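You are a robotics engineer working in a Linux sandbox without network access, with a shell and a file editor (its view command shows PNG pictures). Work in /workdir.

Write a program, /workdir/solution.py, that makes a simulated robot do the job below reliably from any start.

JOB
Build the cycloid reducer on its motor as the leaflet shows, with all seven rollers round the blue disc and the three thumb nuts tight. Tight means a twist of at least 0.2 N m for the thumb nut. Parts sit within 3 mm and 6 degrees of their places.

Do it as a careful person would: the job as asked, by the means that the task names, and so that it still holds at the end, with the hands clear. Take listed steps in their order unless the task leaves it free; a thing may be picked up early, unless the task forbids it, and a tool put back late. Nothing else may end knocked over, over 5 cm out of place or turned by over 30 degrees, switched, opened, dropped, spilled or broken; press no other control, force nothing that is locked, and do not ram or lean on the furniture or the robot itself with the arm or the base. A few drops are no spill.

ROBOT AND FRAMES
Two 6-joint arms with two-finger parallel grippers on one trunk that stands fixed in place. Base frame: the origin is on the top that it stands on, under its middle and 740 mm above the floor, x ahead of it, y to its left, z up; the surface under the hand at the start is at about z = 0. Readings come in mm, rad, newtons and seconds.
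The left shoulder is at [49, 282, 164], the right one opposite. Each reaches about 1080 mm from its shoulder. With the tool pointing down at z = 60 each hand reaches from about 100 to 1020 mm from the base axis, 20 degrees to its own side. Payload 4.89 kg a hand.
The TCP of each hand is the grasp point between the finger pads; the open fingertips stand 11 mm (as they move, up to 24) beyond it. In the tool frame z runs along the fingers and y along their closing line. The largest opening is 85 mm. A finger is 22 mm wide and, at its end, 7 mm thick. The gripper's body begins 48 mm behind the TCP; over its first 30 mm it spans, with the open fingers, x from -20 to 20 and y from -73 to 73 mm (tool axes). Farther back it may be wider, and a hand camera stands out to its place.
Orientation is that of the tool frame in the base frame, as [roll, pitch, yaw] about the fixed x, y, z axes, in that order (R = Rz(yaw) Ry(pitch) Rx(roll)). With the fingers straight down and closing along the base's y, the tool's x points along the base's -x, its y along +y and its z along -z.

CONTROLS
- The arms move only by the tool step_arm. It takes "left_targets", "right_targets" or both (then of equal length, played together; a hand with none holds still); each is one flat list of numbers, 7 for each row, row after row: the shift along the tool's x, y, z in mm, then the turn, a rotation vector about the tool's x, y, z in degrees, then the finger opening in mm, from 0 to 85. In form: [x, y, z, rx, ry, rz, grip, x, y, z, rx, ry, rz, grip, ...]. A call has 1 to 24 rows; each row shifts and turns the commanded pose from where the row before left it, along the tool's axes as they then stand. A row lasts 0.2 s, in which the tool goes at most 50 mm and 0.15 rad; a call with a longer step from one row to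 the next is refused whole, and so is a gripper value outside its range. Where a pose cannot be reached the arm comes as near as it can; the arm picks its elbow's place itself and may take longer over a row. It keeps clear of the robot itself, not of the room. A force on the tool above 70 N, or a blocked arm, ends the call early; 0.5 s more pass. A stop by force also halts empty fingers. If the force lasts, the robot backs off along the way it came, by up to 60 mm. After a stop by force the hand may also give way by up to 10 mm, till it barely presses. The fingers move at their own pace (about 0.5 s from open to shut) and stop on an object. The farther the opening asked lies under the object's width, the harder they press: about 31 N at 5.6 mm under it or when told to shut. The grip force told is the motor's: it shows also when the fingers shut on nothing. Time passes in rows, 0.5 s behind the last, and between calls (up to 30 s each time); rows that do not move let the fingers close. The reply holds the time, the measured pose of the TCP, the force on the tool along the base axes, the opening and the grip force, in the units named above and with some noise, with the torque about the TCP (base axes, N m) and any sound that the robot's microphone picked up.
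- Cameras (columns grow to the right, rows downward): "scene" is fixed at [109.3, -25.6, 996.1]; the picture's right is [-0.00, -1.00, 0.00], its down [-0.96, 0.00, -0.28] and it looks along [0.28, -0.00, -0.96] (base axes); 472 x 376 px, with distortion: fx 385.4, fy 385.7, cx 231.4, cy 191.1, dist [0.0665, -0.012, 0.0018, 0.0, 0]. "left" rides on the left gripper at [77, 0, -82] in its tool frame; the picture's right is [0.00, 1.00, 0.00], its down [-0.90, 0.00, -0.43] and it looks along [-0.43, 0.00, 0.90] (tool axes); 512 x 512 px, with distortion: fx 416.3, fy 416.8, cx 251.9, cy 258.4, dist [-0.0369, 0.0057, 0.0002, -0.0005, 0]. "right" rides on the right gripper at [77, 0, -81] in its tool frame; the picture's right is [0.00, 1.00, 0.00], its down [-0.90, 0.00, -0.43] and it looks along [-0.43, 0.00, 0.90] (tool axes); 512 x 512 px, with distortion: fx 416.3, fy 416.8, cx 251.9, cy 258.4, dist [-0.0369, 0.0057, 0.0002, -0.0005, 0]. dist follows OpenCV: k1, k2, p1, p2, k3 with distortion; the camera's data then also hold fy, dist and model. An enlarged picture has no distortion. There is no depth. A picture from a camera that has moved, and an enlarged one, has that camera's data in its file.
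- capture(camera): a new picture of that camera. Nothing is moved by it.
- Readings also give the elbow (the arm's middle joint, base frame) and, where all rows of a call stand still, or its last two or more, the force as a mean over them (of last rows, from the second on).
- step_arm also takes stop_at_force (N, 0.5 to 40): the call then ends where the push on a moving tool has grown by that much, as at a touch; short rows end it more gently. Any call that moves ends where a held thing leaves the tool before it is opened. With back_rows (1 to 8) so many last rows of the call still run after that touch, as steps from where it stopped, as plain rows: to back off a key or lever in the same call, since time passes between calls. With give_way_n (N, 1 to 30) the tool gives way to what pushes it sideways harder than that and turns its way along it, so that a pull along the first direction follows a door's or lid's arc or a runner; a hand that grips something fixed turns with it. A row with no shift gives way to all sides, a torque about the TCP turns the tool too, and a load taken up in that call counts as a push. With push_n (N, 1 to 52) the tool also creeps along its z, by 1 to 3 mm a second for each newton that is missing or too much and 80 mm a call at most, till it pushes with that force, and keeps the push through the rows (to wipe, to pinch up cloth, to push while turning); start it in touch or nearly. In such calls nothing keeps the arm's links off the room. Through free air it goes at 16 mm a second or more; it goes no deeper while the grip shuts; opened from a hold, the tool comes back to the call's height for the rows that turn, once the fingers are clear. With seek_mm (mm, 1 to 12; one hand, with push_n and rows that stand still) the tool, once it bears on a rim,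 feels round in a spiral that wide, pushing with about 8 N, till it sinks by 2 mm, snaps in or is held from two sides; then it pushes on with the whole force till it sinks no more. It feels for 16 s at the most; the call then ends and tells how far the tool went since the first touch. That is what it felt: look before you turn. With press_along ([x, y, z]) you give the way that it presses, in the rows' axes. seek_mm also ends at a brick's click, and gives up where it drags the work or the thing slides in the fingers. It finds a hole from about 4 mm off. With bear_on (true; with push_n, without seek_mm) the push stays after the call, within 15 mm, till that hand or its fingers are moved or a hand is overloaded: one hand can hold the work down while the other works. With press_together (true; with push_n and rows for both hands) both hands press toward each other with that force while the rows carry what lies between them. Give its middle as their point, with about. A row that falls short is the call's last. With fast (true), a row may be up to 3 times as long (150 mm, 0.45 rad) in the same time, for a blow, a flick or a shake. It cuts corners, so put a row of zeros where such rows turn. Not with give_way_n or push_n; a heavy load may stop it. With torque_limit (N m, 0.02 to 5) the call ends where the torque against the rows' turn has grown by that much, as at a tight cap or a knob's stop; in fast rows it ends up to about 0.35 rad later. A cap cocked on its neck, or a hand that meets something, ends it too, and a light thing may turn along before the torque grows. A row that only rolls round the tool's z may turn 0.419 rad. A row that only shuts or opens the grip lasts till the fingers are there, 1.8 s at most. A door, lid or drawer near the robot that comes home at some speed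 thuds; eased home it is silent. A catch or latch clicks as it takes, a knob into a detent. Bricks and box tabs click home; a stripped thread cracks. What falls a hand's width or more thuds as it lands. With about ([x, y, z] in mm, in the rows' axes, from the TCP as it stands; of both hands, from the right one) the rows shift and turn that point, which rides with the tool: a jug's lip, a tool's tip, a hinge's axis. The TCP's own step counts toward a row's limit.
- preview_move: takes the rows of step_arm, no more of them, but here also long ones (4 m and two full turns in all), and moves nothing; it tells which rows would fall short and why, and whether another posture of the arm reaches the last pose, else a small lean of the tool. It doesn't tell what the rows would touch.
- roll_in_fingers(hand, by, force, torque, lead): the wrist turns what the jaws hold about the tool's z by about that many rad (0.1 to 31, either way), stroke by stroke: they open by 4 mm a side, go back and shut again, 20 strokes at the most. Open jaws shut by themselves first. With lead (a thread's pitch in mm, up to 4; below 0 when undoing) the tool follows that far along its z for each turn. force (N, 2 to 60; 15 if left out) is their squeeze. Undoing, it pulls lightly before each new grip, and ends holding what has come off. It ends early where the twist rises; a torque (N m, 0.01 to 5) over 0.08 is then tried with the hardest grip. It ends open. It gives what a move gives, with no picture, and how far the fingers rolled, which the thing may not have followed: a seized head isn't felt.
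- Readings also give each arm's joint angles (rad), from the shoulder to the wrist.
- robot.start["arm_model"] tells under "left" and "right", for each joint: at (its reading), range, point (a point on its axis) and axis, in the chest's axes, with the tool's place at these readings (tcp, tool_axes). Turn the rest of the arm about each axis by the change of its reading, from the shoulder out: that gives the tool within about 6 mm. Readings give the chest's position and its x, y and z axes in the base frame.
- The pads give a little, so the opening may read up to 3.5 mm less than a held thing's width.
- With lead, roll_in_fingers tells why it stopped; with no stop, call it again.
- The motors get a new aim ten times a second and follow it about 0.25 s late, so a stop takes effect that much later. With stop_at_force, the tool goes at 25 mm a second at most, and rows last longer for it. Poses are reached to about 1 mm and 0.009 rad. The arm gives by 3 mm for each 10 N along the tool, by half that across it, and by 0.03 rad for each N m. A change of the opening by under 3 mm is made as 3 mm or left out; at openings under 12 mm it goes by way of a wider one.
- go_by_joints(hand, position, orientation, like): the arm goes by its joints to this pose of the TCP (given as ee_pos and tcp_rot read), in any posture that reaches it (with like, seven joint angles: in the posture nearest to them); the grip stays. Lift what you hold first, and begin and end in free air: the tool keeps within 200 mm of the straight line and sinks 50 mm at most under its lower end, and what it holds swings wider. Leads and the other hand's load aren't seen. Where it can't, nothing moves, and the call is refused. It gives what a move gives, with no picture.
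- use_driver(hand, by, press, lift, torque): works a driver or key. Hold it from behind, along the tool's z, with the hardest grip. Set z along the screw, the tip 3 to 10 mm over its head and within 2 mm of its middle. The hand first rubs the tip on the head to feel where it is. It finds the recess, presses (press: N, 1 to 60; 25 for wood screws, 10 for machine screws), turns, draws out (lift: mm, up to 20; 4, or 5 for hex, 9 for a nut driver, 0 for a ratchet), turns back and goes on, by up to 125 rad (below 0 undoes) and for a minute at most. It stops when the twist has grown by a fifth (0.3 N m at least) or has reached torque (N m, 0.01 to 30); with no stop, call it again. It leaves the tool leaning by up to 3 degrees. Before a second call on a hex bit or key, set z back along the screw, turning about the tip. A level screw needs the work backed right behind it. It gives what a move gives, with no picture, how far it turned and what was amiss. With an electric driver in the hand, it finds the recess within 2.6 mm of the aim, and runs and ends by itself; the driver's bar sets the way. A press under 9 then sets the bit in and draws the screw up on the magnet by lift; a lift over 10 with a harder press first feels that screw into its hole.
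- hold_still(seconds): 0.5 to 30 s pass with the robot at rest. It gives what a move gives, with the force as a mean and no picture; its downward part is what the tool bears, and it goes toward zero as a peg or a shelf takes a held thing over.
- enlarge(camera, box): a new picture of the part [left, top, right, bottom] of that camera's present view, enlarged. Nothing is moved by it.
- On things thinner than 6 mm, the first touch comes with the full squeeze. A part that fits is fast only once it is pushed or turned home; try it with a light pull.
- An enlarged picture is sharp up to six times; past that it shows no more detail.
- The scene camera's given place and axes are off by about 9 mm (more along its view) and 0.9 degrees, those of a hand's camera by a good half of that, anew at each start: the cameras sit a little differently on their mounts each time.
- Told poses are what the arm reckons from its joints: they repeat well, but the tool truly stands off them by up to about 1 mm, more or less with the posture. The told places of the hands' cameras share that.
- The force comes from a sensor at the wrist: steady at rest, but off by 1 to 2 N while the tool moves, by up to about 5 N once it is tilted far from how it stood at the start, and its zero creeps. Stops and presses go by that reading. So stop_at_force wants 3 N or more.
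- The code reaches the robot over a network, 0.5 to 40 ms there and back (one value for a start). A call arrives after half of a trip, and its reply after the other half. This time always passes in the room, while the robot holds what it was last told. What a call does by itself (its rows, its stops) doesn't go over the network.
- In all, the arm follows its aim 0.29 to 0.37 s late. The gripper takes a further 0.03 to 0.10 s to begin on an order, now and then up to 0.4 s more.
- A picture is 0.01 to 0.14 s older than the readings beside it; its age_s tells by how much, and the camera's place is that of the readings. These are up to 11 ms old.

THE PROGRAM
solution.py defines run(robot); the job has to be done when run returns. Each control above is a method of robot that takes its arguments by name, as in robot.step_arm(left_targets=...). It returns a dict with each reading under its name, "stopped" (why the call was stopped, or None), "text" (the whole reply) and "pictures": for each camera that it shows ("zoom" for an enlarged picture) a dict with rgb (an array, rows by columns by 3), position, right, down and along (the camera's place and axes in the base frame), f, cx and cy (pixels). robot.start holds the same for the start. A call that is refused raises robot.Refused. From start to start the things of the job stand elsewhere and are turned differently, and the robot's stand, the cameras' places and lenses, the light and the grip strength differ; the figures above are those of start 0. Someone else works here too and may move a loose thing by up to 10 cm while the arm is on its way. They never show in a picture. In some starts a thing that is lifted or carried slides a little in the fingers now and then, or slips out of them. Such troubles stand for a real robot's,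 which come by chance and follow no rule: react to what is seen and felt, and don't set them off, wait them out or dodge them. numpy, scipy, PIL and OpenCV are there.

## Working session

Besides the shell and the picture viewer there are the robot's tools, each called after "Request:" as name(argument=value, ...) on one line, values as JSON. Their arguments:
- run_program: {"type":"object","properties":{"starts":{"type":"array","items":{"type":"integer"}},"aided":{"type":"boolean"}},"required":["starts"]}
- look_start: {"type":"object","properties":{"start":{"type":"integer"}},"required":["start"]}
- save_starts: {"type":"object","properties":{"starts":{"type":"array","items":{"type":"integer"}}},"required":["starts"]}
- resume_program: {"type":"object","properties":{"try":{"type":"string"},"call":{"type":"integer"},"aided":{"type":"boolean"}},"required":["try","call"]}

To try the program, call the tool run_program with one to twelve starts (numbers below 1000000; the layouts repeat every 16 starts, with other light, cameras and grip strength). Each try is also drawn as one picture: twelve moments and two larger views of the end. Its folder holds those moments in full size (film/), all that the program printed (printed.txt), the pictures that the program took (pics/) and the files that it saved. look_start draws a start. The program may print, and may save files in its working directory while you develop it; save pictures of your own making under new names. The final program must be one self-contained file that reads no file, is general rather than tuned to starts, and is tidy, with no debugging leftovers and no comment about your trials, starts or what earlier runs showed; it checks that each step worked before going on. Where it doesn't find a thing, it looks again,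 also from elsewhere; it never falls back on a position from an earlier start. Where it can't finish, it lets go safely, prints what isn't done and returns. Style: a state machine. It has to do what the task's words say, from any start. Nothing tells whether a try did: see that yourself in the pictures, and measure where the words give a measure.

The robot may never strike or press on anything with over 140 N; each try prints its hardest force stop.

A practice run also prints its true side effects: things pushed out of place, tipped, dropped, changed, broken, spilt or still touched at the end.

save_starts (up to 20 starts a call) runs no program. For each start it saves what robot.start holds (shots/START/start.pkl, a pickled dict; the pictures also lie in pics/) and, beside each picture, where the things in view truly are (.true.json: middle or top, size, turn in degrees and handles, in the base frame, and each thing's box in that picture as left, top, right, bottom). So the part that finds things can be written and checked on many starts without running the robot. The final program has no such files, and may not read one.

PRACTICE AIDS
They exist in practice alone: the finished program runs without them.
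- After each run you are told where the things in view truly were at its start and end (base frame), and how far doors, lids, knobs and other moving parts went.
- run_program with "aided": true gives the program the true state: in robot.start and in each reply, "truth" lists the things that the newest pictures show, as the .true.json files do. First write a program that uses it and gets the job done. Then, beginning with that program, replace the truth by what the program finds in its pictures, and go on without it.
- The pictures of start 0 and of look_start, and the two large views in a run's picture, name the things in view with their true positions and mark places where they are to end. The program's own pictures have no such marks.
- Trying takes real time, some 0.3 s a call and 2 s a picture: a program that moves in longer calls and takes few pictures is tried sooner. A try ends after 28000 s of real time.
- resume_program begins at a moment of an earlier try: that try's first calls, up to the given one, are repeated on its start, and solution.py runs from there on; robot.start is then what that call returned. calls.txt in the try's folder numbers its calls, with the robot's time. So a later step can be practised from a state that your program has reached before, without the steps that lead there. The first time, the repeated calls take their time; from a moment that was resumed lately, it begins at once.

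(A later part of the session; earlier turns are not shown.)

```bash
cd /workdir; cat src/a_pose.py src/b_shapes.py
```

```text
import re
from dataclasses import dataclass, field
from itertools import chain, islice
from typing import Callable

import cv2
import numpy as np
from scipy import ndimage
from scipy.spatial.transform import Rotation


# ---------------------------------------------------------------- poses (4 x 4, mm and degrees)

def pose(position=(0, 0, 0), rotation=np.eye(3)):
    matrix = np.eye(4)
    matrix[:3, :3], matrix[:3, 3] = rotation, position
    return matrix


def turn(x=0.0, y=0.0, z=0.0):
    return pose(rotation=Rotation.from_rotvec([x, y, z], degrees=True).as_matrix())


def shift(x=0.0, y=0.0, z=0.0):
    return pose((x, y, z))


def upright(x, y, z, yaw):
    return shift(x, y, z) @ turn(z=yaw)


def nudge(six):
    return shift(*six[:3]) @ turn(*six[3:6])


def inverse(matrix):
    return np.linalg.inv(matrix)


def apply(matrix, points):
    return np.asarray(points, float) @ matrix[:3, :3].T + matrix[:3, 3]


def rotvec(matrix):
    return Rotation.from_matrix(matrix[:3, :3]).as_rotvec(degrees=True)


def bearing(vector):
    return np.degrees(np.arctan2(vector[1], vector[0]))


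def yaw_of(matrix):
    return bearing(matrix[:, 0])


def wrap(angle, period=360.0):
    return (angle + period / 2) % period - period / 2


def polar(radius, angle, z=0.0):
    return np.array([radius * np.cos(np.radians(angle)), radius * np.sin(np.radians(angle)), z])


def apart(a, b):
    return float(np.hypot(a[0] - b[0], a[1] - b[1]))


DOWN = turn(y=180)
CAMERA_LEAN = 25.4


class Trouble(Exception):
    """A step did not work out."""


def fingertip(opening):
    """How far the fingertips stand beyond the TCP."""
    return np.sqrt(57.15 ** 2 - (opening / 2 - 6.2) ** 2) - 33.1


# ---------------------------------------------------------------- the parts, each in a frame at the middle of its foot

def ring(radius, z, centre=(0, 0, 0), arc=(0, 360), count=None):
    """Points with tangents on a level circle."""
    count = count or int(np.clip(radius * (arc[1] - arc[0]) / 90, 8, 48))
    angles = arc[0] + (arc[1] - arc[0]) * (np.arange(count) + 0.5) / count
    return np.array([[*(polar(radius, angle, z) + centre), *polar(1, angle + 90)] for angle in angles])


def line(start, end, count):
    start, way = np.array(start, float), np.subtract(end, start)
    return np.array([[*(start + way * (k + 0.5) / count), *way / np.linalg.norm(way)] for k in range(count)])


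def moved(matrix, edges):
    return np.hstack([apply(matrix, edges[:, :3]), edges[:, 3:] @ matrix[:3, :3].T])


def around(count, first, *edges):
    return np.vstack([moved(turn(z=first + 360 * k / count), np.vstack(edges)) for k in range(count)])


def trefoil(body, tip, root, z):
    """The outline of a round plate with three arms that end round the posts."""
    foot = polar(body, np.degrees(np.arcsin(root / body)), z)
    way = foot - (POST_CIRCLE, 0, z)
    angle = bearing(way) - np.degrees(np.arccos(tip / np.linalg.norm(way)))
    end = polar(tip, angle, z) + (POST_CIRCLE, 0, 0)
    return around(3, 90, ring(body, z, arc=(bearing(foot) + 3, 117 - bearing(foot)), count=16),
                  ring(tip, z, (POST_CIRCLE, 0, 0), (-angle, angle), 10),
                  line(end, foot, 7), line(foot * (1, -1, 1), end * (1, -1, 1), 7))


def flanks(eye, radius, low, high):
    """The two lines along which a cylinder round the z axis curves out of sight."""
    swing = np.degrees(np.arccos(min(1, radius / np.hypot(*eye[:2]))))
    return [line(polar(radius, angle, low), polar(radius, angle, high), int((high - low) / 2))
            for angle in (bearing(eye) + swing, bearing(eye) - swing)]


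class Shape:
    """The edges by which a thing is known.

    circles: on its top and round its axis, alike at any yaw; marks: other edges of its top, which repeat
    with the period; walls: the upper edges of sides of that depth, which show only as the thing's outline;
    barrel: radius and heights of its round side; hint: edges to look for first, if not the circles.
    """

    def __init__(self, level, circles=(), marks=(), period=None, walls=(), depth=0.0, barrel=None, hint=()):
        self.level, self.period, self.depth, self.barrel = level, period, depth, barrel
        self.top, self.walls, self.hint = (np.vstack([np.zeros((0, 6)), *edges])
                                           for edges in ([*circles, *marks], walls, hint or circles))
        self.extent = np.hypot(*np.vstack([self.top, self.walls])[:, :2].T).max()
        self.idle = [] if period else [5]   # the turn that changes nothing, among three shifts and three turns

    def seen_from(self, eye):
        facing = (np.cross(self.walls[:, 3:], (0, 0, 1)) * (eye - self.walls[:, :3])).sum(1) > 0
        edges = [self.walls - np.outer(facing, (0, 0, self.depth, 0, 0, 0)), self.top]
        if self.barrel and np.hypot(*eye[:2]) > 0.25 * np.linalg.norm(eye):
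            edges += flanks(eye, *self.barrel)
        return np.vstack(edges)

    def edges(self, place, picture):
        """Those that the picture should show of the thing at that place."""
        edges = self.seen_from(picture.eye(place))
        return edges[picture.shows(apply(place, edges[:, :3]))]

    def turns(self, place, pace=1.0):
        """The place at all yaws that differ, the rim going that many mm from one to the next."""
        count = int(np.radians(self.period or 0) * self.extent / pace) + 1
        return [place @ turn(z=(self.period or 0) * k / count) for k in range(count)]

    def hints(self, place, picture):
        """Places and edges with which to comb a picture."""
        if len(self.hint):
            return [(place, self.hint)]
        return [(each, self.seen_from(picture.eye(each))) for each in self.turns(place, 3 * picture.scale(place[:3, 3]))]


class Lying(Shape):
    """Drums on one axis, resting on their side; each has a radius, the radius of its faces and two end heights.

    The axis runs along x and dips by the slope; its point at the middle height lies at the level over the origin.
    """

    def __init__(self, level, middle, *drums, slope=0):
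        self.drums, self.standing = drums, shift(z=level) @ turn(y=90 + slope) @ shift(z=-middle)
        super().__init__(level, marks=[self.seen_from((0, 0, 1000))], period=360 if drums[1:] else 180)
        self.idle = [3]

    def seen_from(self, eye):
        eye = apply(inverse(self.standing), eye)
        half = 180 if abs(eye[2]) > 0.5 * np.linalg.norm(eye) else 70
        arc, edges = (bearing(eye) - half, bearing(eye) + half), []
        for radius, face, low, high in self.drums:
            edges += [ring(face, z, arc=arc, count=half // 7) for z in (low, high)]
            edges += flanks(eye, radius, low + 1, high - 1)
        edges = np.vstack(edges)
        rays = edges[:, :3] + (eye - edges[:, :3]) * np.arange(1, 40)[:, None, None] / np.linalg.norm(eye)
        x, y, z = rays.T
        hidden = [(np.hypot(x, y) < radius - 0.5) & (np.abs(z - (low + high) / 2) < (high - low) / 2 - radius + face)
                  for radius, face, low, high in self.drums]
        return moved(self.standing, edges[~np.any(hidden, axis=(0, 2))])


PLATE, ECCENTRIC, ROLLER_CIRCLE, POST_CIRCLE, POST_TOP, STUD_TOP = 58.0, 2.5, 33.0, 60.0, 78.0, 92.5
POST_ANGLES = 90, 210, 330

HOUSING = Shape(PLATE, marks=[around(7, 0, ring(6.17, PLATE, (ROLLER_CIRCLE, 0, 0), count=20))], period=360 / 7)
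OUTLINE = Shape(PLATE, period=120, walls=[trefoil(45, 11, 15.2, PLATE)], depth=14)
SHAFT = Shape(76, marks=[ring(3, 76, arc=(-125, 125), count=24), line((-1.92, 2.1, 76), (-1.92, -2.1, 76), 10)],
              period=360)
STUD = Shape(8.5, [ring(2, 8.5, count=24)])


def hue(colour):
    """How red and how blue a colour is, each against its green."""
    colour = np.moveaxis(colour, -1, 0)
    return np.array([colour[0] - colour[1], colour[2] - colour[1]]) / (colour.sum(0) + 1)


def is_orange(colour):
    red, blue = hue(colour)
    return (red > 0.08) & (blue < -0.1)


def is_brass(colour, beside):
    red, blue = hue(colour)
    return -0.03 < red < 0.2 and blue < (-0.01 if colour.max() > 235 else -0.05)


def is_red(colour, beside):
    red, blue = hue(colour)
    return red > 0.02 and blue > -0.09


def is_blue(colour, beside):
    return hue(colour)[1] > 0.07


def is_grey(colour, beside):
    return np.abs(hue(colour)).max() < 0.07


def is_steel(colour, beside):
    return is_grey(colour, beside) and colour.sum() > 0.9 * beside.sum()


def is_black(colour, beside):
    return np.abs(hue(colour)).max() < 0.08 and colour.sum() < 0.7 * beside.sum()


def solid(radius, top, middle=(0, 0), half=(0, 0), yaw=0):
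    """An upright prism over all that lies within the radius of a rectangle."""
    return (*middle[:2], yaw, *half, radius, top)


@dataclass(eq=False)
class Grip:
    """A way to hold a part: the tool is tilted about the fingers' closing line and moved aside across it."""

    width: float
    hold: float     # the fingertips' height over the part's foot
    yaw: float
    tilt: float = 0
    aside: float = 0
    cost: float = 0
    foot: np.ndarray = field(default_factory=pose)  # what it can be set down on, in the part's frame

    @property
    def tool(self):
        """The tool's pose in the part's frame."""
        height = max(self.hold, 2 + abs((11 * np.sign(self.tilt) - self.aside) * np.sin(np.radians(self.tilt))))
        return (upright(0, 0, height, self.yaw) @ turn(y=self.tilt) @ shift(x=-self.aside)
                @ DOWN @ shift(z=-fingertip(self.width - 2)))


def standing_grips(width, hold, first=0, step=15):
    return [Grip(width, hold, yaw, tilt, 7 * np.sign(tilt), cost=tilt and 8 + abs(tilt) / 10)
            for tilt in (0, 15, -15, 30, -30, 45, -45) for yaw in range(first, 360, max(step, 30 if tilt else 15))]


def turning_grips(width, hold, aside, foot, sides):
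    """Steep grips from which a quarter turn about the closing line brings the point that is to be the foot down."""
    return [Grip(width, hold, side + yaw, tilt, aside * np.sign(tilt), foot=turn(z=side) @ shift(*foot) @ turn(y=90))
            for side in sides for yaw, tilt in ((0, 55), (180, -35))]


@dataclass(eq=False)
class Kind:
    name: str
    count: int
    shape: Shape
    looks: Callable     # tests the colour of its top against the colour beside it
    swatch: float       # the radius at which the top has that colour
    radius: float
    height: float
    grips: list = ()
    solids: list = ()   # the room that it takes, if that is no plain cylinder
    stands_as: "Kind" = None


def lying(kind, looks, reach, shape):
    """The kind on its side, with its foot that far from where it is gripped.

    Some grips stand it up; the others only get it to a spot with more room.
    """
    width, hold, sides = kind.grips[0].width, shape.level - 4, range(0, 360, 180 if shape.period == 180 else 360)
    grips = turning_grips(width, hold, max(0, 13 - shape.level), (-reach, 0, shape.level), sides)
    grips += [Grip(width, hold, yaw, 0, aside, cost=12) for yaw in (0, 180) for aside in (0, 7, -7)]
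    if shape.period == 180:
        grips += [Grip(kind.height, hold, yaw, tilt, aside, cost=14 + abs(tilt) / 5)
                  for yaw in (90, 270) for tilt in (0, 20, -20) for aside in (0, 7, -7)]
    room = solid(1, 2 * kind.radius, (kind.height / 2 - reach, 0), (kind.height / 2 - 1, kind.radius - 1))
    return Kind(kind.name, 0, shape, looks, 3, kind.radius, 2 * kind.radius, grips, [room], kind)


CAM = Kind("eccentric cam", 1, Shape(
    12, [ring(7.25, 12, count=32)],
    [ring(3.3, 12, (-ECCENTRIC, 0, 0), (-130, 130), 20), line((-4.8, 2, 12), (-4.8, -2, 12), 8)], 360,
    walls=[ring(7.25, 12, count=24)], depth=11.8), is_brass, 6.2, 7.25, 12, standing_grips(14.5, 2.5))
CAM_BEARING = Kind("cam bearing", 1, Shape(
    12, [ring(radius, z, count=32) for radius, z in ((8.15, 12), (8.9, 11.85), (10.22, 11.75), (11.2, 12))]),
    is_red, 9.5, 12, 12, standing_grips(24, 2.5))
DISC = Kind("blue disc", 1, Shape(
    10, [ring(12.23, 10, count=32)], [around(6, 30, ring(4.8, 10, (20, 0, 0), count=14))], 60),
    is_blue, 13.7, 29, 10, standing_grips(52.4, 2.5, 30, 60))
ROLLER = Kind("roller", 7, Shape(
    30, [ring(4.82, 30, count=40)], barrel=(6, 1, 29), hint=[ring(5.05, 30, count=40)]),
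    is_steel, 3, 6, 30, standing_grips(12, 21.5))
FLANGE = Kind("output flange", 1, Shape(
    40, [ring(10.96, 40, count=40)], [around(6, 0, ring(1.55, 40, (7.5, 0, 0), count=10))], 60),
    is_steel, 4, 25, 40, standing_grips(24.2, 22), [solid(25, 15), solid(12.1, 40)])
COVER = Kind("cover", 1, Shape(
    6, period=120, walls=[trefoil(41.9, 10.95, 15.9, 6)], depth=6, hint=[ring(42, 4)]),
    is_black, 34, 43, 16, standing_grips(45, 8),
    [solid(43, 6), solid(23, 16), *(solid(14, 6, polar(52, angle), (7, 0), angle) for angle in POST_ANGLES)])
OUTPUT_BEARING = Kind("output bearing", 1, Shape(
    12, [ring(radius, z, count=32) for radius, z in ((13.15, 12), (13.96, 11.85), (16.7, 11.7), (17.68, 12))]),
    is_red, 15.2, 18.5, 12, standing_grips(37, 5))
NUT = Kind("thumb nut", 3, Shape(
    14, [ring(12.33, 14, count=40), ring(3.75, 14, count=24)]), is_brass, 8, 13, 14, standing_grips(26, 5))
HOLDER = Kind("roller holder", 1, Shape(
    14, marks=[around(2, 0, line((63, -31, 14), (63, 31, 14), 14), line((61, 33, 14), (-61, 33, 14), 24))], period=180),
    is_steel, 4, 71, 14, solids=[solid(1, 14, half=(62, 32))])

LARGEST_FIRST = HOLDER, COVER, DISC, FLANGE, OUTPUT_BEARING, NUT, CAM_BEARING, CAM, ROLLER
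FALLEN = (
    lying(CAM, is_brass, 6, Lying(7.25, 6, (7.25, 7.25, 0, 12))),
    lying(CAM_BEARING, is_grey, 6, Lying(12, 6, (12, 11.2, 0, 12))),
    lying(ROLLER, is_grey, 15, Lying(6, 15, (6, 4.82, 0, 30))),
    lying(FLANGE, is_grey, 37, Lying(15.3, 30, (25, 24.5, 9, 15), (12.1, 10.96, 12, 40), slope=27)),
    lying(OUTPUT_BEARING, is_grey, 6, Lying(18.5, 6, (18.5, 17.68, 0, 12))),
    lying(NUT, is_brass, 9.5, Lying(13, 9.5, (13, 12.33, 5, 14), (7.5, 7.1, 0, 9))),
    Kind(NUT.name, 0, Shape(14, [ring(12.33, 9, count=32), ring(7.1, 14, count=24), ring(3.94, 14, count=16)]),
         is_brass, 5.5, 13, 14,
         turning_grips(26, 2, 9, (-13, 0, 4.5), range(0, 360, 30))
         + [Grip(26, 2.5, yaw, cost=12) for yaw in range(0, 360, 30)], stands_as=NUT))


def postures(kind):
    return [kind] + [fallen for fallen in FALLEN if fallen.stands_as is kind]


@dataclass(eq=False)
class Part:
    kind: Kind
    place: np.ndarray

    @property
    def spot(self):
        return self.place[:3, 3]

    def solids(self):
        return placed(self.place, self.kind.solids or [solid(self.kind.radius, self.kind.height)])


def placed(place, solids):
    return [(*apply(place, (x, y, 0))[:2], yaw + yaw_of(place), *size, place[2, 3] + top)
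            for x, y, yaw, *size, top in solids]
```

```bash
cd /workdir; cat src/c_vision.py src/d_hand.py
```

```text
# ---------------------------------------------------------------- pictures

class Picture:
    """An enlarged picture that knows where it was taken from."""

    def __init__(self, data, source):
        self.rgb, self.source = data["rgb"].astype(np.float32), source
        self.tool, self.opening = source.measured, source.width
        self.focal, self.middle = data["f"], np.array([data["cx"], data["cy"]])
        self.size = np.array(self.rgb.shape[1::-1])

    @property
    def camera(self):
        return self.tool @ self.source.mount

    def eye(self, frame):
        """The camera's position in that frame."""
        return apply(inverse(frame), self.camera[:3, 3])

    def project(self, points):
        camera = self.camera
        local = (np.asarray(points, float) - camera[:3, 3]) @ camera[:3, :3]
        return local[..., :2] / np.maximum(local[..., 2:], 1.0) * self.focal + self.middle

    def shows(self, points):
        """Which of the points lie in the picture and not behind a finger."""
        pixels = self.project(points)
        inside = ((pixels >= 3) & (pixels <= self.size - 4)).all(-1)
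        if self.opening is None:
            return inside
        eye, local = self.eye(self.tool), apply(inverse(self.tool), points)
        ray = local - eye
        enters, leaves = ((eye[0] - x) / np.maximum(-ray[..., 0], 1e-3) for x in (13, -13))
        last = np.minimum(np.minimum(leaves, 1), (fingertip(self.opening) + 2 - eye[2]) / np.maximum(ray[..., 2], 1e-3))
        hidden = (last >= enters) & (np.abs(eye[1] + last * ray[..., 1]) > self.opening / 2 - 0.5)
        return inside & ~hidden

    def onto(self, plane, points):
        """Where the rays through the points meet the xy plane of that frame, in that frame."""
        eye, local = self.eye(plane), apply(inverse(plane), points)
        return eye[:2] + (local[..., :2] - eye[:2]) * eye[2] / (eye[2] - local[..., 2:])

    def sample(self, pixels):
        pixels = pixels.astype(np.float32)
        return cv2.remap(self.rgb, pixels[..., 0], pixels[..., 1], cv2.INTER_CUBIC, borderMode=cv2.BORDER_REPLICATE)

    def colour(self, points):
        """The typical colour at the points."""
        return np.median(self.sample(self.project(points)[None])[0], axis=0)

    def scale(self, point):
        """Millimetres per pixel at a point."""
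        return apply(inverse(self.camera), point)[2] / self.focal

    def flat(self, plane, half, step):
        """A square of the plane as from straight above, and which of its pixels are seen."""
        def points(pixels):
            return apply(plane, np.concatenate([(pixels - half) * step, 0 * pixels[..., :1]], -1))

        size, corners = (2 * half + 1,) * 2, half + 10.0 * np.array([(-1, -1), (1, -1), (1, 1), (-1, 1)])
        mapping = cv2.getPerspectiveTransform(self.project(points(corners)).astype(np.float32),
                                              corners.astype(np.float32))
        steps = np.linspace(0, 2 * half, min(half, 120))
        seen = self.shows(points(np.stack(np.meshgrid(steps, steps), -1))).astype(np.float32)
        return (cv2.warpPerspective(self.rgb, mapping, size, borderMode=cv2.BORDER_REPLICATE),
                cv2.resize(seen, size))

    def point_at(self, pixel, z):
        """The point at that height that the pixel shows."""
        ray = self.camera[:3, :3] @ [*(pixel - self.middle) / self.focal, 1]
        return self.camera[:3, 3] + ray * (z - self.camera[2, 3]) / ray[2]


# ---------------------------------------------------------------- finding shapes

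CHANNELS = np.array([[0.33, 0.33, 0.33], [1.0, -1.0, 0.0], [0.0, -1.0, 1.0]], np.float32)


def grain(image):
    """The direction of the edges at each pixel as a doubled angle, weak where there is none."""
    smooth = cv2.GaussianBlur(np.log(np.maximum(image, 0) + 12) @ CHANNELS.T, (0, 0), 0.8)
    gx, gy = (cv2.Sobel(smooth, cv2.CV_32F, dx, 1 - dx, scale=1 / 8) for dx in (1, 0))
    xx, yy, xy = (gx * gx).sum(-1), (gy * gy).sum(-1), (gx * gy).sum(-1)
    return np.stack([yy - xx, -2 * xy], -1) / (xx + yy + 0.015 ** 2)[..., None]


class Search:
    """Slides edges over the middle of a plane in a picture."""

    def __init__(self, picture, plane, radius, step):
        self.picture, self.plane, self.step = picture, plane, step
        self.half = int(radius / step) + 1
        image, seen = picture.flat(plane, self.half, step)
        self.field = grain(image) * seen[..., None]

    def matches(self, place, edges, least):
        """The best places, with their scores, for edges that are moved along the plane from the given place."""
        edges = moved(place, edges)
        start, end = (self.picture.onto(self.plane, edges[:, :3] + 0.1 * k * edges[:, 3:]) for k in (0, 1))
        doubled = 2 * np.arctan2(*(end - start).T[::-1])
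        cells = np.rint(start / self.step).astype(int)
        corner = cells.min(0)
        stencil = np.zeros((*(cells.max(0) - corner + 1)[::-1], 2), np.float32)
        if max(stencil.shape) > 2 * self.half:
            return []
        np.add.at(stencil, tuple((cells - corner).T[::-1]), np.stack([np.cos(doubled), np.sin(doubled)], 1))
        scores = cv2.matchTemplate(self.field, stencil, cv2.TM_CCORR) / max(len(edges), 20)
        tops = np.argwhere((scores >= least) & (scores == cv2.dilate(scores, np.ones((7, 7)))))
        height = apply(inverse(self.plane), edges[:, :3].mean(0))[2]
        axes = self.plane[:3, :2] * self.step * (1 - height / self.picture.eye(self.plane)[2])
        return [(scores[tuple(top)], shift(*axes @ (top[::-1] - corner - self.half)) @ place)
                for top in sorted(tops, key=lambda top: -scores[tuple(top)])[:40]]


class Trace:
    """The edges that a picture shows next to those of a shape at a given place."""

    def __init__(self, picture, shape, place, reach):
        self.picture, edges = picture, shape.edges(place, picture)
        self.points, self.scale = edges[:, :3], picture.scale(apply(place, (0, 0, shape.level)))
        self.noise = max(0.08, 0.4 * self.scale)
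        self.leeway = 2.5 + 0.008 * min(shape.extent, 25) / self.noise
        if len(edges) < 12:
            raise Trouble("the thing is out of sight")
        pixels, ahead = (picture.project(apply(place, self.points + 0.1 * k * edges[:, 3:])) for k in (0, 1))
        along = (ahead - pixels) / np.linalg.norm(ahead - pixels, axis=1, keepdims=True)
        self.across = along[:, ::-1] * (1, -1)
        span = max(reach / self.scale, 1.5)
        steps = np.arange(-int(2 * span) - 6, int(2 * span) + 7) / 2
        strip = pixels[:, None] + steps[:, None] * self.across[:, None]
        profile = np.mean([picture.sample(strip + k * along[:, None]) for k in (-2, -1, 0, 1, 2)], axis=0)
        slope = ndimage.gaussian_filter1d(profile @ CHANNELS.T, 2.0, axis=1, order=1)
        slope = np.linalg.norm(slope, axis=2) / (profile.mean((1, 2))[:, None] + 12)
        crest = np.zeros_like(slope)
        crest[:, 1:-1] = slope[:, 1:-1] * (slope[:, 1:-1] >= np.maximum(slope[:, :-2], slope[:, 2:]))
        best = np.clip(np.argmax(np.sqrt(crest) * np.maximum(1 - (steps / (1.3 * span)) ** 2, 0), 1), 1, len(steps) - 2)
        before, top, after = (slope[np.arange(len(best)), best + k] for k in (-1, 0, 1))
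        offset = steps[best] + np.clip(0.25 * (before - after) / (before - 2 * top + after - 1e-9), -0.5, 0.5)
        self.found = pixels + offset[:, None] * self.across
        self.weight = top ** 2 / (top ** 2 + 0.006 ** 2)

    def misfit(self, place):
        """How far the shape's edges lie from the found ones, in units of their noise."""
        gaps = ((self.picture.project(apply(place, self.points)) - self.found) * self.across).sum(1)
        return gaps * self.scale / self.noise

    def support(self, place):
        return float(np.mean(self.weight * (np.abs(self.misfit(place)) < self.leeway)))


def settle(misfit, weight, spread, start, slack=1.0):
    """Robust least squares for numbers that are expected to lie within the spread of zero."""
    values, spread = np.array(start, float), np.array(spread, float)
    for _ in range(4):
        gaps = misfit(values)
        slopes = np.stack([(misfit(values + 1e-3 * unit) - gaps) / 1e-3 for unit in np.eye(len(values))], 1)
        trust = 0.25 * weight / (1 + (gaps / slack) ** 2)
        normal = slopes.T @ (trust[:, None] * slopes) + np.diag(spread ** -2)
        values -= np.linalg.solve(normal, slopes.T @ (trust * gaps) + values / spread ** 2)
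    return values


def fit(pictures, shape, guess, spread, reaches=(1.0, 0.5, 0.3)):
    """Refines a guess; gives the place and the share of the shape's edges that the pictures bear out."""
    top, values, spread = guess @ shift(z=shape.level), np.zeros(6), np.array(spread, float)
    spread[shape.idle] = 0.01

    def place(six):
        return top @ nudge(six) @ shift(z=-shape.level)

    for reach in reaches:
        traces = [Trace(picture, shape, place(values), reach) for picture in pictures]
        values = settle(lambda six: np.concatenate([trace.misfit(place(six)) for trace in traces]),
                        np.concatenate([trace.weight for trace in traces]), spread, values, 1 + 3 * reach)
    return place(values), float(np.mean([trace.support(place(values)) for trace in traces]))


STANDING, ANYHOW = (5, 5, 0.01, 0.01, 0.01, 10), (5, 5, 5, 10, 10, 10)


def locate(picture, shape, guesses, radius, spread=STANDING):
    """The best fit of a shape within about the radius of any of the guesses, and its support."""
    plane = guesses[0] @ shift(z=shape.level)
    step = max(picture.scale(plane[:3, 3]), shape.extent / 90, 0.25)
    extent = np.abs(picture.onto(plane, apply(guesses[0], shape.edges(guesses[0], picture)[:, :3]))).max(initial=0)
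    search = Search(picture, plane, max(extent, shape.extent) + radius + 3, step)
    matches = []
    for guess in guesses:
        edges = shape.edges(guess, picture)
        if len(edges) >= 12:
            matches += [(score, place) for score, place in search.matches(guess, edges, 0.15)
                        if np.linalg.norm((place - guess)[:3, 3]) < radius][:2]
    best = guesses[0], 0.0
    for _, place in sorted(matches, key=lambda match: -match[0])[:3]:
        try:
            best = max(best, fit([picture], shape, place, spread), key=lambda result: result[1])
        except Trouble:
            continue
    return best


def triangulate(shape, sights):
    """The fit in space of a shape to (picture, place) pairs from different sides."""
    eyes = [picture.camera[:3, 3] for picture, _ in sights]
    tops = [apply(place, (0, 0, shape.level)) for _, place in sights]
    across = [np.eye(3) - np.outer(top - eye, top - eye) / np.sum((top - eye) ** 2) for eye, top in zip(eyes, tops)]
    top = np.linalg.lstsq(sum(across), sum(matrix @ eye for matrix, eye in zip(across, eyes)), rcond=None)[0]
    try:
        return fit([picture for picture, _ in sights], shape, shift(*top - tops[0]) @ sights[0][1], ANYHOW,
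                   (1.5, 1.0, 0.5, 0.3))
    except Trouble:
        return sights[0][1], 0.0


# ---------------------------------------------------------------- cameras and hands

class Camera:
    """A camera; its pose is the measured one of what carries it, times its mount."""

    measured, width = np.eye(4), None

    def __init__(self, robot, name):
        self.robot, self.name, self.lens = robot, name, robot.start["pictures"][name]
        self.size = np.array(self.lens["rgb"].shape[1::-1])
        axes = Rotation.from_matrix(np.column_stack([self.lens[axis] for axis in ("right", "down", "along")]))
        self.mount = inverse(self.measured) @ pose(self.lens["position"], axes.as_matrix())

    def enlarge(self, middle, share):
        """A picture of that share of the view's width and height round a pixel."""
        half = self.size * np.clip(share, 1 / 6, 1) / 2
        middle = np.clip(middle, half, self.size - half)
        box = [int(round(edge)) for edge in (*(middle - half), *(middle + half))]
        return Picture(self.robot.enlarge(camera=self.name, box=box)["pictures"]["zoom"], self)

    def look(self, point, radius):
        """A picture of what lies within the radius of the point."""
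        local, focal = apply(inverse(self.measured @ self.mount), point), self.lens["f"]
        return self.enlarge(focal * local[:2] / local[2] + (self.lens["cx"], self.lens["cy"]),
                            2.1 * focal * radius * np.linalg.norm(local) / local[2] ** 2 / self.size.min())

    def look_around(self):
        """The whole view, then its four quarters."""
        return [self.enlarge(self.size / 2, 1)] + [self.enlarge(self.size * (u, v), 0.56)
                                                   for v in (0, 1) for u in (0, 1)]


class Hand(Camera):
    """One arm with its gripper and camera."""

    WRIST_OFFSET, WRIST_LENGTH, ROLL_RANGE = 133.5, 242.0, 172.0

    def __init__(self, robot, name):
        self.reading = robot.start
        super().__init__(robot, name)
        self.side = 1 if name == "left" else -1
        self.base = np.array(robot.start["arm_model"][name]["point"][0][:2])
        self.aim, self.opening, self.parked = self.measured, 85.0, False
        self.housing = None     # the housing's place as this arm reckons it

    @property
    def measured(self):
        rotation = Rotation.from_euler("xyz", self.reading[self.name + "_tcp_rot"]).as_matrix()
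        return pose(self.reading[self.name + "_ee_pos"], rotation)

    @property
    def width(self):
        return self.reading[self.name + "_grip_width"]

    def wrist(self, tool):
        """The way from the arm's base to its wrist, seen from above, when the tool is at this pose."""
        return apply(tool, (0, 0, -self.WRIST_LENGTH))[:2] - self.base

    def heading(self, tool):
        """The direction of the arm's plane."""
        way = self.wrist(tool)
        return bearing(way) + self.side * np.degrees(np.arcsin(min(1, self.WRIST_OFFSET / np.hypot(*way))))

    def roll(self, tool):
        """The last joint's share of the tool's yaw."""
        return wrap(bearing(tool[:, 1]) - 90 - self.heading(tool))

    def path(self, poses, step, swing):
        """Close poses from the commanded one through the given ones, turning as the wrist's range allows."""
        path = [self.aim]
        for goal in poses:
            start = path[-1]
            spin = self.roll(goal) - self.roll(start) + wrap(self.heading(goal) - self.heading(start))
            tilt = rotvec(inverse(start) @ turn(z=-spin) @ goal)
            way = goal[:3, 3] - start[:3, 3]
            count = int(np.ceil(max(1, np.linalg.norm(way) / step, (abs(spin) + np.linalg.norm(tilt)) / swing)))
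            path += [pose(start[:3, 3] + way * part, (turn(z=spin * part) @ start @ turn(*tilt * part))[:3, :3])
                     for part in np.arange(1, count + 1) / count]
        return path

    def targets(self, path):
        changes = [inverse(here) @ there for here, there in zip(path, path[1:])]
        return {self.name + "_targets": [float(value) for change in changes
                                         for value in (*change[:3, 3], *rotvec(change), self.opening)]}

    def can_go(self, *poses):
        if any(abs(self.roll(goal)) > self.ROLL_RANGE for goal in poses):
            return False
        try:
            return "fall short" not in self.robot.preview_move(**self.targets(self.path(poses, 1000, 90)))["text"]
        except self.robot.Refused:
            return False

    def is_at(self, tool):
        error = inverse(tool) @ self.measured
        return np.linalg.norm(error[:3, 3]) < 2.5 and np.linalg.norm(rotvec(error)) < 2

    def note(self, reply, aim=None):
        """Takes in a reply; the commanded pose is kept only where the tool has followed it."""
        self.reading = reply
        if aim is not None and self.is_at(aim):
            error = inverse(aim) @ self.measured
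            self.aim = aim @ nudge(0.15 * np.concatenate([error[:3, 3], rotvec(error)]))
        else:
            self.aim = self.measured

    def play(self, poses, **options):
        """One call through close poses, with a rest at the last; tells whether it ran to its end."""
        reply = self.robot.step_arm(**self.targets(self.path([*poses, poses[-1]], 49, 8.5)), **options)
        whole = not reply["stopped"] and "out of reach" not in reply["text"]
        self.note(reply, poses[-1] if whole else None)
        return whole

    def go(self, *poses, step=40.0, **options):
        """Moves through the poses; tells whether the tool got to the last one."""
        path = self.path(poses, step, 8)[1:]
        if not all(self.play(path[first:first + 21], **options) for first in range(0, len(path), 21)):
            return False
        return self.is_at(path[-1]) or self.play(path[-1:], **options) and self.is_at(path[-1])

    def rise(self, height, step=40.0):
        if self.aim[2, 3] < height:
            self.go(shift(z=height - self.aim[2, 3]) @ self.aim, step=step)

    def grip(self, opening):
        self.opening = float(np.clip(opening, 0, 85))
        self.play([self.aim] * 2)

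    def seek(self, width):
        """Presses down and feels round for the hole."""
        self.note(self.robot.step_arm(**self.targets([self.aim] * 3), push_n=10, seek_mm=width))

    def view_pose(self, point, distance, yaw, lean=CAMERA_LEAN):
        """The tool's pose from which the camera sees the point, leaning that much from straight down."""
        tool = upright(*point, yaw) @ turn(y=CAMERA_LEAN - lean) @ DOWN
        return tool @ shift(*-apply(self.mount, (0, 0, distance)))
```

```bash
cd /workdir; cat src/e_scene.py src/f_room.py
```

```text
# ---------------------------------------------------------------- reading the table

def find_housing(pictures):
    """The housing's place, but for whole sevenths of a turn; None if no picture shows it."""
    best = None, 0.8
    for picture in pictures:
        depth = ndimage.distance_transform_edt(ndimage.binary_fill_holes(is_orange(picture.rgb)))
        middle = picture.point_at(np.unravel_index(depth.argmax(), depth.shape)[::-1], PLATE)
        if 28 < depth.max() * picture.scale(middle) < 60:
            guesses = [guess for z in (0, -16, 16) for guess in HOUSING.turns(shift(middle[0], middle[1], z))]
            best = max(best, locate(picture, HOUSING, guesses, 30, (5, 5, 10, 0.5, 0.5, 5)), key=lambda hit: hit[1])
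    return best[0]


def calibrate(hand, sights):
    """Sets how the camera sits on the hand, and the housing's place, from (picture, place) pairs of the housing."""
    traces = [Trace(picture, HOUSING, place, 0.5) for picture, place in sights]
    mount, rough = hand.mount, upright(*sights[0][1][:2, 3], 0, yaw_of(sights[0][1]))

    def misfit(values):
        hand.mount = mount @ nudge(values)
        hand.housing = rough @ upright(values[6], values[7], 0, values[8])
        return np.concatenate([trace.misfit(hand.housing) for trace in traces])

    values = np.zeros(9)
    for slack in (1000, 3):
        values = settle(misfit, np.concatenate([trace.weight for trace in traces]),
                        (8, 8, 15, 1, 1, 1, 30, 30, 5), values, slack)
    return np.median(np.abs(misfit(values)))


def with_posts(housing, picture):
    """The housing turned by the sevenths that bring its three arms to where they are."""
    return max((housing @ turn(z=360 * k / 7) for k in range(7)),
               key=lambda place: Trace(picture, OUTLINE, place, 1).support(place))


LEAFLET_HALF, LEAFLET_DEPTH, LEAFLET_HEIGHT, LEAFLET_SLOPE = 210.0, 193.0, 265.0, np.tan(np.radians(60))


def find_leaflet(pictures):
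    """The middle of the leaflet's lower edge, with x pointing to its back; None if it does not show."""
    def lightest(places, edges):
        places, inward = np.array(places), np.cross((0, 0, 2.5), edges[:, 3:])
        sides = [np.einsum("kij,nj->kni", places[:, :3, :3], edges[:, :3] + way) + places[:, None, :3, 3]
                 for way in (inward, -inward)]
        steps = 0
        for picture in pictures:
            inside, outside = (np.log(np.abs(picture.sample(picture.project(side))[..., 0]) + 12) for side in sides)
            steps += np.mean(np.tanh(8 * (inside - outside)) * picture.shows(sides[0]), axis=1)
        return places[np.argmax(steps)], np.max(steps)

    front, score = lightest([upright(x, 0, 0, yaw) for x in range(380, 700, 2) for yaw in np.arange(-20, 20.1, 0.5)],
                            line((0, 250, 3), (0, -250, 3), 50))
    back = 120 / LEAFLET_SLOPE
    sides = np.vstack([line((back, LEAFLET_HALF, 120), (0, LEAFLET_HALF, 3), 20),
                       line((0, -LEAFLET_HALF, 3), (back, -LEAFLET_HALF, 120), 20)])
    return lightest([front @ shift(y=y) for y in range(-350, 351)], sides)[0] if score > 0.5 else None


def looks_right(picture, kind, place):
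    top, beside = (picture.colour(apply(place, ring(radius, kind.shape.level)[:, :3]))
                   for radius in (kind.swatch, kind.radius + 4))
    return kind.looks(top, beside)


@dataclass(eq=False)
class Sighting:
    score: float
    place: np.ndarray
    picture: Picture


def sightings(pictures, kinds, floor):
    """For each kind, where the pictures may show one resting at that height."""
    found = {kind: [] for kind in kinds}
    for picture in pictures:
        middle = picture.point_at(picture.size / 2, floor)
        scale = picture.scale(middle)
        search = Search(picture, shift(*middle), 0.55 * scale * picture.size.max(), scale)
        for kind in kinds:
            if kind.radius / 90 < scale < kind.radius / 6:
                found[kind] += [Sighting(score, place, picture)
                                for start, edges in kind.shape.hints(shift(*middle), picture)
                                for score, place in search.matches(start, edges, 0.4)
                                if looks_right(picture, kind, place)]
    return found


def agreeing(sights):
    """Groups the sightings by place; groups that show well from several viewpoints come first."""
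    groups = []
    for sight in sorted(sights, key=lambda sight: -sight.score):
        near = [group for group in groups if apart(group[0].place[:3, 3], sight.place[:3, 3]) < 6]
        if near:
            near[0].append(sight)
        else:
            groups.append([sight])

    def merit(group):
        best = {sight.picture.tool.tobytes(): sight.score for sight in reversed(group)}
        return sum((score - 0.3) ** 2 for score in best.values())

    return sorted(groups, key=merit, reverse=True)


def find_parts(pictures, wanted, is_vacant, floor=0.0):
    """The things that the pictures show at vacant places; wanted tells how many of each kind."""
    parts = []
    for kind, sights in sightings(pictures, wanted, floor).items():
        groups = [group for group in agreeing(sights) if is_vacant(Part(kind, group[0].place))]
        for group in groups[:20 + 3 * kind.count]:
            spot = np.mean([sight.place[:3, 3] for sight in group], axis=0)
            if sum(part.kind is kind for part in parts) < wanted[kind] and not is_taken(spot, parts):
                for sight in group[:3]:
                    place, support = locate(sight.picture, kind.shape, kind.shape.turns(sight.place), 3)
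                    if support > 0.58:
                        parts.append(Part(kind, upright(*spot, yaw_of(place))))
                        break
    return parts


def bare_spots(pictures):
    """Spots within easy reach where the pictures show nothing but the table."""
    spots = np.array([(x, y, 0) for x in range(210, 511, 25) for y in range(-325, 326, 25)])
    patches = spots[:, None] + np.vstack([ring(radius, 0, count=radius)[:, :3] for radius in range(4, 41, 4)])
    votes = 0
    for picture in pictures:
        colours = picture.sample(picture.project(patches))
        unlike = np.abs(np.log((np.abs(colours) + 12) / (np.median(colours, axis=1, keepdims=True) + 12)))
        table = np.median(colours, axis=(0, 1))
        plain = (np.quantile(unlike.max(2), 0.99, axis=1) < 0.2) & picture.shows(patches).all(1)
        votes += plain & (np.abs(np.log((colours.mean(1) + 12) / (table + 12))).max(1) < 0.3)
    return spots[votes >= 2]


# ---------------------------------------------------------------- room for the gripper

def block(x, y, z, spacing):
    """Points through a box, given by its spans."""
    axes = [np.linspace(low, high, int((high - low) / spacing) + 2) for low, high in (x, y, z)]
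    return np.stack(np.meshgrid(*axes), -1).reshape(-1, 3)


def gripper(opening):
    """Points that fill the fingers, the body, the camera and the wrist, in the tool's frame."""
    tip, half = fingertip(opening), opening / 2
    side = np.vstack([block((-11, 11), (half, half + 7.5), (tip - 20, tip), 4),
                      block((-11, 11), (half, half + 13), (tip - 38, tip - 20), 7),
                      block((-20, 20), (half, half + 32), (-48, tip - 38), 10),
                      block((-20, 20), (5, 73), (-100, -48), 14)])
    wrist = np.vstack([ring(radius, z, count=16)[:, :3]
                       for radius, heights in ((42, range(-190, -77, 22)), (68, range(-300, -189, 22)))
                       for z in heights])
    return np.vstack([side, side * (1, -1, 1), block((40, 105), (-28, 28), (-130, -68), 16), wrist])


def gaps_aside(points, solids):
    """How far each point lies from each solid, seen from above."""
    x, y, yaw, half_x, half_y, radius, _ = np.array(solids).T
    local = (points[:, :1] - x + 1j * (points[:, 1:2] - y)) * np.exp(-1j * np.radians(yaw))
    return np.hypot(np.maximum(np.abs(local.real) - half_x, 0), np.maximum(np.abs(local.imag) - half_y, 0)) - radius


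def is_taken(spot, parts):
    """Whether one of the parts rests on that spot."""
    return any(abs(part.spot[2] - spot[2]) < 4 and gaps_aside(spot[None], part.solids()).min() < 3 for part in parts)


HOUSING_SOLIDS = ([solid(45, PLATE), solid(3, 76), solid(1, 11, half=(59, 59))]
                  + [solid(14, PLATE, polar(50, angle), (8, 0), angle) for angle in POST_ANGLES]
                  + [solid(radius, top, polar(POST_CIRCLE, angle))
                     for angle in POST_ANGLES for radius, top in ((8, POST_TOP), (3, STUD_TOP))])
MAST_SOLIDS = [solid(55, 40), solid(8, 108, half=(62, 19)), solid(20, 1000)]


class Room:
    """What stands on the table, as far as it is known."""

    def __init__(self, solids, leaflet):
        self.solids, self.leaflet = np.array(solids), leaflet

    def gap(self, points, most=15.0):
        """How near the points come to anything. What they only pass over counts as far."""
        near = self.solids[self.solids[:, -1] + 0.7 > points[:, 2].min()]
        gaps = [most if points[:, 2].min() > 0.7 else 0,
                np.where(points[:, 2:] > near[:, -1] + 0.7, most, gaps_aside(points, near)).min()]
        if self.leaflet is not None:
            x, y, z = apply(inverse(self.leaflet), points).T
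            gaps.append(np.max([np.abs(y) - LEAFLET_HALF, (z / LEAFLET_SLOPE - x) * 0.87, z - LEAFLET_HEIGHT,
                                x - LEAFLET_DEPTH], axis=0).min() - 6)
        return min(gaps)

    def gap_along(self, tools, points):
        return min(self.gap(apply(tool, points)) for tool in tools)
```

```bash
cd /workdir; sed -n 1,290p src/g_job.py
```

```text
# ---------------------------------------------------------------- the leaflet's steps

@dataclass(eq=False)
class Step:
    kind: Kind
    offset: np.ndarray      # the seat in the housing's frame
    entry: float            # how far over the seat the part first meets something
    period: float           # the seat's symmetry
    drop: float = 0         # how far over the seat the fingers leave the part
    done: bool = False


def leaflet_steps(crank):
    """The steps for a motor shaft that stands at that angle."""
    eccentric = turn(z=crank) @ shift(ECCENTRIC, 0, PLATE)
    return ([Step(CAM, eccentric, 18, 360),
             Step(CAM_BEARING, eccentric, 12, 15),
             Step(DISC, eccentric @ turn(z=-crank * 7 / 6), 12, 60)]
            + [Step(ROLLER, shift(*polar(ROLLER_CIRCLE, 360 * k / 7, 48)), 20, 15) for k in (3, 4, 2, 5, 1, 6, 0)]
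            + [Step(FLANGE, upright(0, 0, 60, -crank / 6), 8, 60),
               Step(COVER, shift(z=POST_TOP), 22, 120),
               Step(OUTPUT_BEARING, shift(z=84), 16, 15, drop=6)]
            + [Step(NUT, shift(*polar(POST_CIRCLE, angle, 84)), 8.5, 15, drop=6.5) for angle in POST_ANGLES])


# ---------------------------------------------------------------- the job

PARK_HEIGHT, OVER_LEAFLET, OVER_HOUSING, OVER_PARTS = 430.0, 285.0, 112.0, 50.0
PLAY = 10.0                         # by how much the open fingers are wider than a part
TWIST, LEAST_TWIST = 0.3, 0.235     # N m, asked of a nut and accepted
CLEAR = 0.62                        # the support from which a close view counts
PATIENCE = 18                       # troubles and regrips in one step


def raised(tool, height):
    return shift(z=height) @ tool


def lean_of(place):
    return np.degrees(np.arccos(min(1, abs(place[2, 2]))))


def is_near(place, other, distance, angle):
    error = inverse(place) @ other
    return np.linalg.norm(error[:3, 3]) < distance and np.linalg.norm(rotvec(error)) < angle


def turned_like(place, other, period):
    """The place, turned about its axis by the periods that bring it nearest to the other one."""
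    yaw = yaw_of(inverse(other) @ place)
    return place @ turn(z=(wrap(yaw, period) if period else 0) - yaw)


class Job:
    """A state machine: each state is a method that returns the next one."""

    def __init__(self, robot):
        self.robot, self.scene = robot, Camera(robot, "scene")
        self.hands = [Hand(robot, "left"), Hand(robot, "right")]
        self.hand, self.steps = self.hands[1], leaflet_steps(0)
        self.resume, self.troubles = self.survey, 0
        self.leaflet, self.loose, self.bare = None, [], []
        self.phantoms, self.failed_grasps, self.last_seen = [], [], None
        self.part = self.grip = None    # what the hand is after, and how it takes it
        self.held = self.goal = None    # the part's place in the tool's frame, and where it is to go

    def run(self):
        state = self.survey
        while state:
            try:
                state = state()
            except (Trouble, self.robot.Refused) as trouble:
                print(f"{state.__name__}: {trouble}")
                self.troubles += 1
                state = self.recover if self.troubles < PATIENCE + 4 else None
        left = [step.kind.name for step in self.steps if not step.done]
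        print("Not done: " + ", ".join(left) if left else "The reducer is built.")

    # ------------------------------------------------------------ what is known

    @property
    def step(self):
        return next((step for step in self.steps if not step.done), None)

    @property
    def grasp(self):
        return self.part.place @ self.grip.tool

    def seat(self, step):
        return self.hand.housing @ step.offset

    def things(self):
        """The loose and the fitted ones, but for the one in work."""
        return ([part for part in self.loose if part is not self.part]
                + [Part(step.kind, self.seat(step)) for step in self.steps if step.done])

    def room(self):
        return Room(MAST_SOLIDS + [solid(70, 240, hand.base) for hand in self.hands]
                    + placed(self.hand.housing, HOUSING_SOLIDS)
                    + [row for part in self.things() for row in part.solids()], self.leaflet)

    def holds(self):
        return self.held is not None and abs(self.hand.width - self.grip.width) < 3

    def is_vacant(self, part):
        """Whether the part may be where it seems to be, for all that is known."""
        if self.leaflet is not None:
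            x, y, _ = apply(inverse(self.leaflet), part.spot)
            if x > -3 and abs(y) < LEAFLET_HALF + 3:
                return False
        from_housing = apart(part.spot, self.hand.housing[:3, 3])
        return (part.spot[0] > -60 and apart(part.spot, (200, 0)) < 540 and apart(part.spot, (0, 0)) > 50
                and (from_housing > 40 if part.spot[2] < 40 else from_housing < 70)
                and not is_taken(part.spot, self.things())
                and sum(other.kind is part.kind and apart(part.spot, other.spot) < 6 for other in self.phantoms) < 2)

    # ------------------------------------------------------------ moving

    def follow(self, way, step=40.0):
        if not way or not self.hand.go(*way, step=step):
            raise Trouble(way and self.hand.reading["stopped"] or "the arm does not get there")

    def parking_way(self):
        side = self.hand.side
        return [upright(x, side * y, PARK_HEIGHT, side * yaw) @ DOWN
                for x, y, yaw in ((400, 250, 0), (430, 560, 0), (280, 800, 60), (60, 820, 80))]

    def park(self):
        hand, way = self.hand, self.parking_way()
        if not hand.parked:
            if hand.aim[2, 3] < OVER_LEAFLET + 30:
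                self.follow(self.way_to(way[0]))
            self.follow(way)
            hand.parked = True

    def use(self, hand):
        """Brings this hand to the table, with the other one parked."""
        if hand is not self.hand:
            self.park()
            self.hand = hand
        if hand.parked:
            hand.parked = False
            self.follow(self.parking_way()[::-1])

    def way_to(self, goal, then=()):
        """A clear way to the goal from which the arm can go on as told. A held part stays as low as it can."""
        hand, room, points = self.hand, self.room(), gripper(self.hand.opening)
        lowest, span = OVER_HOUSING, 0
        if self.held is not None:
            lowest, span = OVER_PARTS, max(self.part.kind.shape.extent, 40) + 100
            points = np.vstack([points, apply(self.held, ring(self.part.kind.radius, 0)[:, :3])])
        middle = upright(330, hand.side * 60, hand.aim[2, 3], hand.side * -50) @ DOWN
        for stops, floor in (([goal], lowest), ([middle, goal], OVER_HOUSING), ([goal], OVER_LEAFLET)):
            path = hand.path(stops, 20, 8)
            hang = max(-(points @ tool[2, :3]).min() for tool in path)
            floors = [max(floor, OVER_HOUSING * (apart(tool[:3, 3], hand.housing[:3, 3]) < span)) for tool in path]
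            way = [raised(tool, max(0, floors[k] + hang - tool[2, 3])) for k, tool in enumerate(path)
                   if k % 8 == 0 or k == len(path) - 1 or len(set(floors[max(k - 1, 0):k + 2])) > 1] + [goal]
            across = [tool for tool in hand.path(way, 25, 15) if apart(tool[:3, 3], hand.aim[:3, 3]) > 1]
            if room.gap_along([*across, goal], points) > 1 and hand.can_go(*way, *then):
                return way
        return None

    # ------------------------------------------------------------ looking

    def sight(self, shape, guesses, radius, spread=STANDING):
        """Looks closely at a thing from where the hand is."""
        picture = self.hand.look(apply(guesses[0], (0, 0, shape.level)), shape.extent + radius + 4)
        return locate(picture, shape, guesses, radius, spread)

    def views(self, point, distance, leans=(CAMERA_LEAN,)):
        """Takes the open hand to one view of the point after another."""
        hand = self.hand
        hand.opening, yaw = 85.0, bearing(hand.aim[:, 1]) - 90
        for lean in leans:
            for aside in (0, 90, -90, 180):
                way = self.way_to(hand.view_pose(point, distance, yaw + aside, lean))
                if way and hand.go(*way):
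                    yield

    def examine(self, guess):
        """The step's part in whatever posture, near the guessed one or over it, once two views agree; else None."""
        sights = {kind: [] for kind in postures(self.step.kind)}
        top, best = apply(guess.place, (0, 0, guess.kind.shape.level + 8)), (CLEAR, None, None)
        for _ in islice(self.views(top, 190, (CAMERA_LEAN, 5)), 4):
            picture = self.hand.look(top, max(kind.shape.extent for kind in sights) + 26)
            for kind, others in sights.items():
                guesses = [place for z in range(0, 21, 5) for place in kind.shape.turns(raised(guess.place, z))]
                place, support = locate(picture, kind.shape, guesses, 18, ANYHOW)
                if support > 0.5:
                    for other in others:
                        agreed, support = triangulate(kind.shape, [other, (picture, place)])
                        if support > best[0] and agreed[2, 3] > -2.5:
                            best = support, kind, agreed
                    others.append((picture, place))
            _, kind, place = best
            if kind:
                on_table = place[2, 3] < 2 and lean_of(place) < 10
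                return Part(kind, upright(*place[:2, 3], 0, yaw_of(place)) if on_table else place)
        return None

    def overview(self):
        """Pictures of the working hand's side of the table, from high above."""
        hand, pictures = self.hand, []
        hand.opening = 85.0
        hand.rise(OVER_LEAFLET + 30)
        for x, y, yaw, lean in ((400, 330, 0, 0), (130, 130, -100, 10), (400, 40, 0, 0)):
            hand.go(hand.view_pose((x, hand.side * y, 0), 480, hand.side * yaw, lean))
            pictures += hand.look_around()
        return pictures

    def scene_tiles(self):
        return [self.scene.look((x, y, 0), 110) for x in (60, 260, 460) for y in range(-480, 481, 240)]

    def outlooks(self, spot):
        """Pictures from one place after another: round the spot if there is one, then of the whole table."""
        if spot is not None:
            self.use(self.hand)
            for _ in islice(self.views((*spot[:2], 0), 340, (10, 35)), 3):
                yield self.hand.look_around()
        self.park()
        yield self.scene_tiles()
        for hand in self.hands:
            self.use(hand)
            yield self.overview()

    def sight_housing(self, rough):
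        """Calibrates the working hand's camera on the housing; gives the angle of the motor's shaft."""
        if rough is None:
            raise Trouble("the housing is not to be seen")
        hand, top, sights = self.hand, np.array([*rough[:2, 3], PLATE]), []
        for yaw, distance, aside in ((0, 290, 80), (0, 290, -80), (-100, 190, 0), (100, 190, 0), (0, 190, 0)):
            hand.go(hand.view_pose(top, distance, yaw) @ shift(y=aside))
            picture = hand.look(top, 85)
            guesses = [upright(*top[:2], z, yaw_of(rough)) for z in range(-28, 29, 4)]
            place, support = locate(picture, HOUSING, guesses, 40, (10, 10, 15, 1, 1, 3))
            if support > 0.8:
                sights.append((picture, place))
        if len(sights) < 4 or calibrate(hand, sights) > 1.5:
            raise Trouble("the views of the housing do not agree")
        hand.housing = with_posts(hand.housing, sights[-1][0])
        place, support = self.sight(SHAFT, SHAFT.turns(hand.housing), 1.5, (0.3, 0.3, 0.3, 0.01, 0.01, 15))
        return yaw_of(inverse(hand.housing) @ place) if support > 0.7 else 0.0

    def track_housing(self):
        """Measures the housing's place anew, and leaves the open hand over it."""
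        hand, cover = self.hand, next(step for step in self.steps if step.kind is COVER)
        shape, offset = (COVER.shape, cover.offset) if cover.done else (OUTLINE, np.eye(4))
        for distance, radius, yaws in ((190, 6, [0]), (340, 130, range(-60, 60)), (190, 6, [0])):
            guess, top = hand.housing @ offset, apply(hand.housing, (0, 0, PLATE + 10))
            for _ in islice(self.views(top, distance), 2):
                place, support = locate(hand.look(top, 80 + radius), shape, [guess @ turn(z=z) for z in yaws], radius)
                if support > 0.45:
                    for each in self.hands:
                        each.housing = place @ inverse(guess) @ each.housing
                    if radius < 10:
                        return
                    break
        raise Trouble("the housing is not to be seen")

    def sight_stud(self):
        """Sets the next nut's seat by its stud, since the cover has play."""
        step = self.step
        if step and step.kind is NUT:
            place, support = self.sight(STUD, [self.seat(step)], 3)
            if support > CLEAR:
                step.offset = inverse(self.hand.housing) @ place

    # ------------------------------------------------------------ planning

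    def awkwardness(self, hand, tool):
        """How near the wrist comes to the robot's own mast and shoulders or to the end of its reach."""
        wrist = hand.base + hand.wrist(tool)
        crowding = sum(max(0, least - apart(wrist, place))
                       for place, least in ((hand.base, 260), (hand.base * (1, -1), 210), ((0, 0), 125)))
        return 10 * crowding + 2 * max(0, apart(wrist, hand.base) - 650) + (hand is not self.hand) * 100

    def grips(self):
        """Hands and grips that hold the part with room to spare, the best first."""
        room, rated = self.room(), []
        for grip in self.part.kind.grips:
            tool = self.part.place @ grip.tool
            gap = room.gap_along([tool, raised(tool, 20)], gripper(grip.width + PLAY))
            cost = grip.cost - 0.7 * min(gap, 10) + 15 * sum(is_near(tool, other, 5, 20) for other in self.failed_grasps)
            rated += [(cost + (abs(hand.roll(tool)) + self.awkwardness(hand, tool)) / 30, hand, grip)
                      for hand in self.hands if gap > 1 and abs(hand.roll(tool)) < hand.ROLL_RANGE - 10]
        return [entry[1:] for entry in sorted(rated, key=lambda entry: entry[0])]
```

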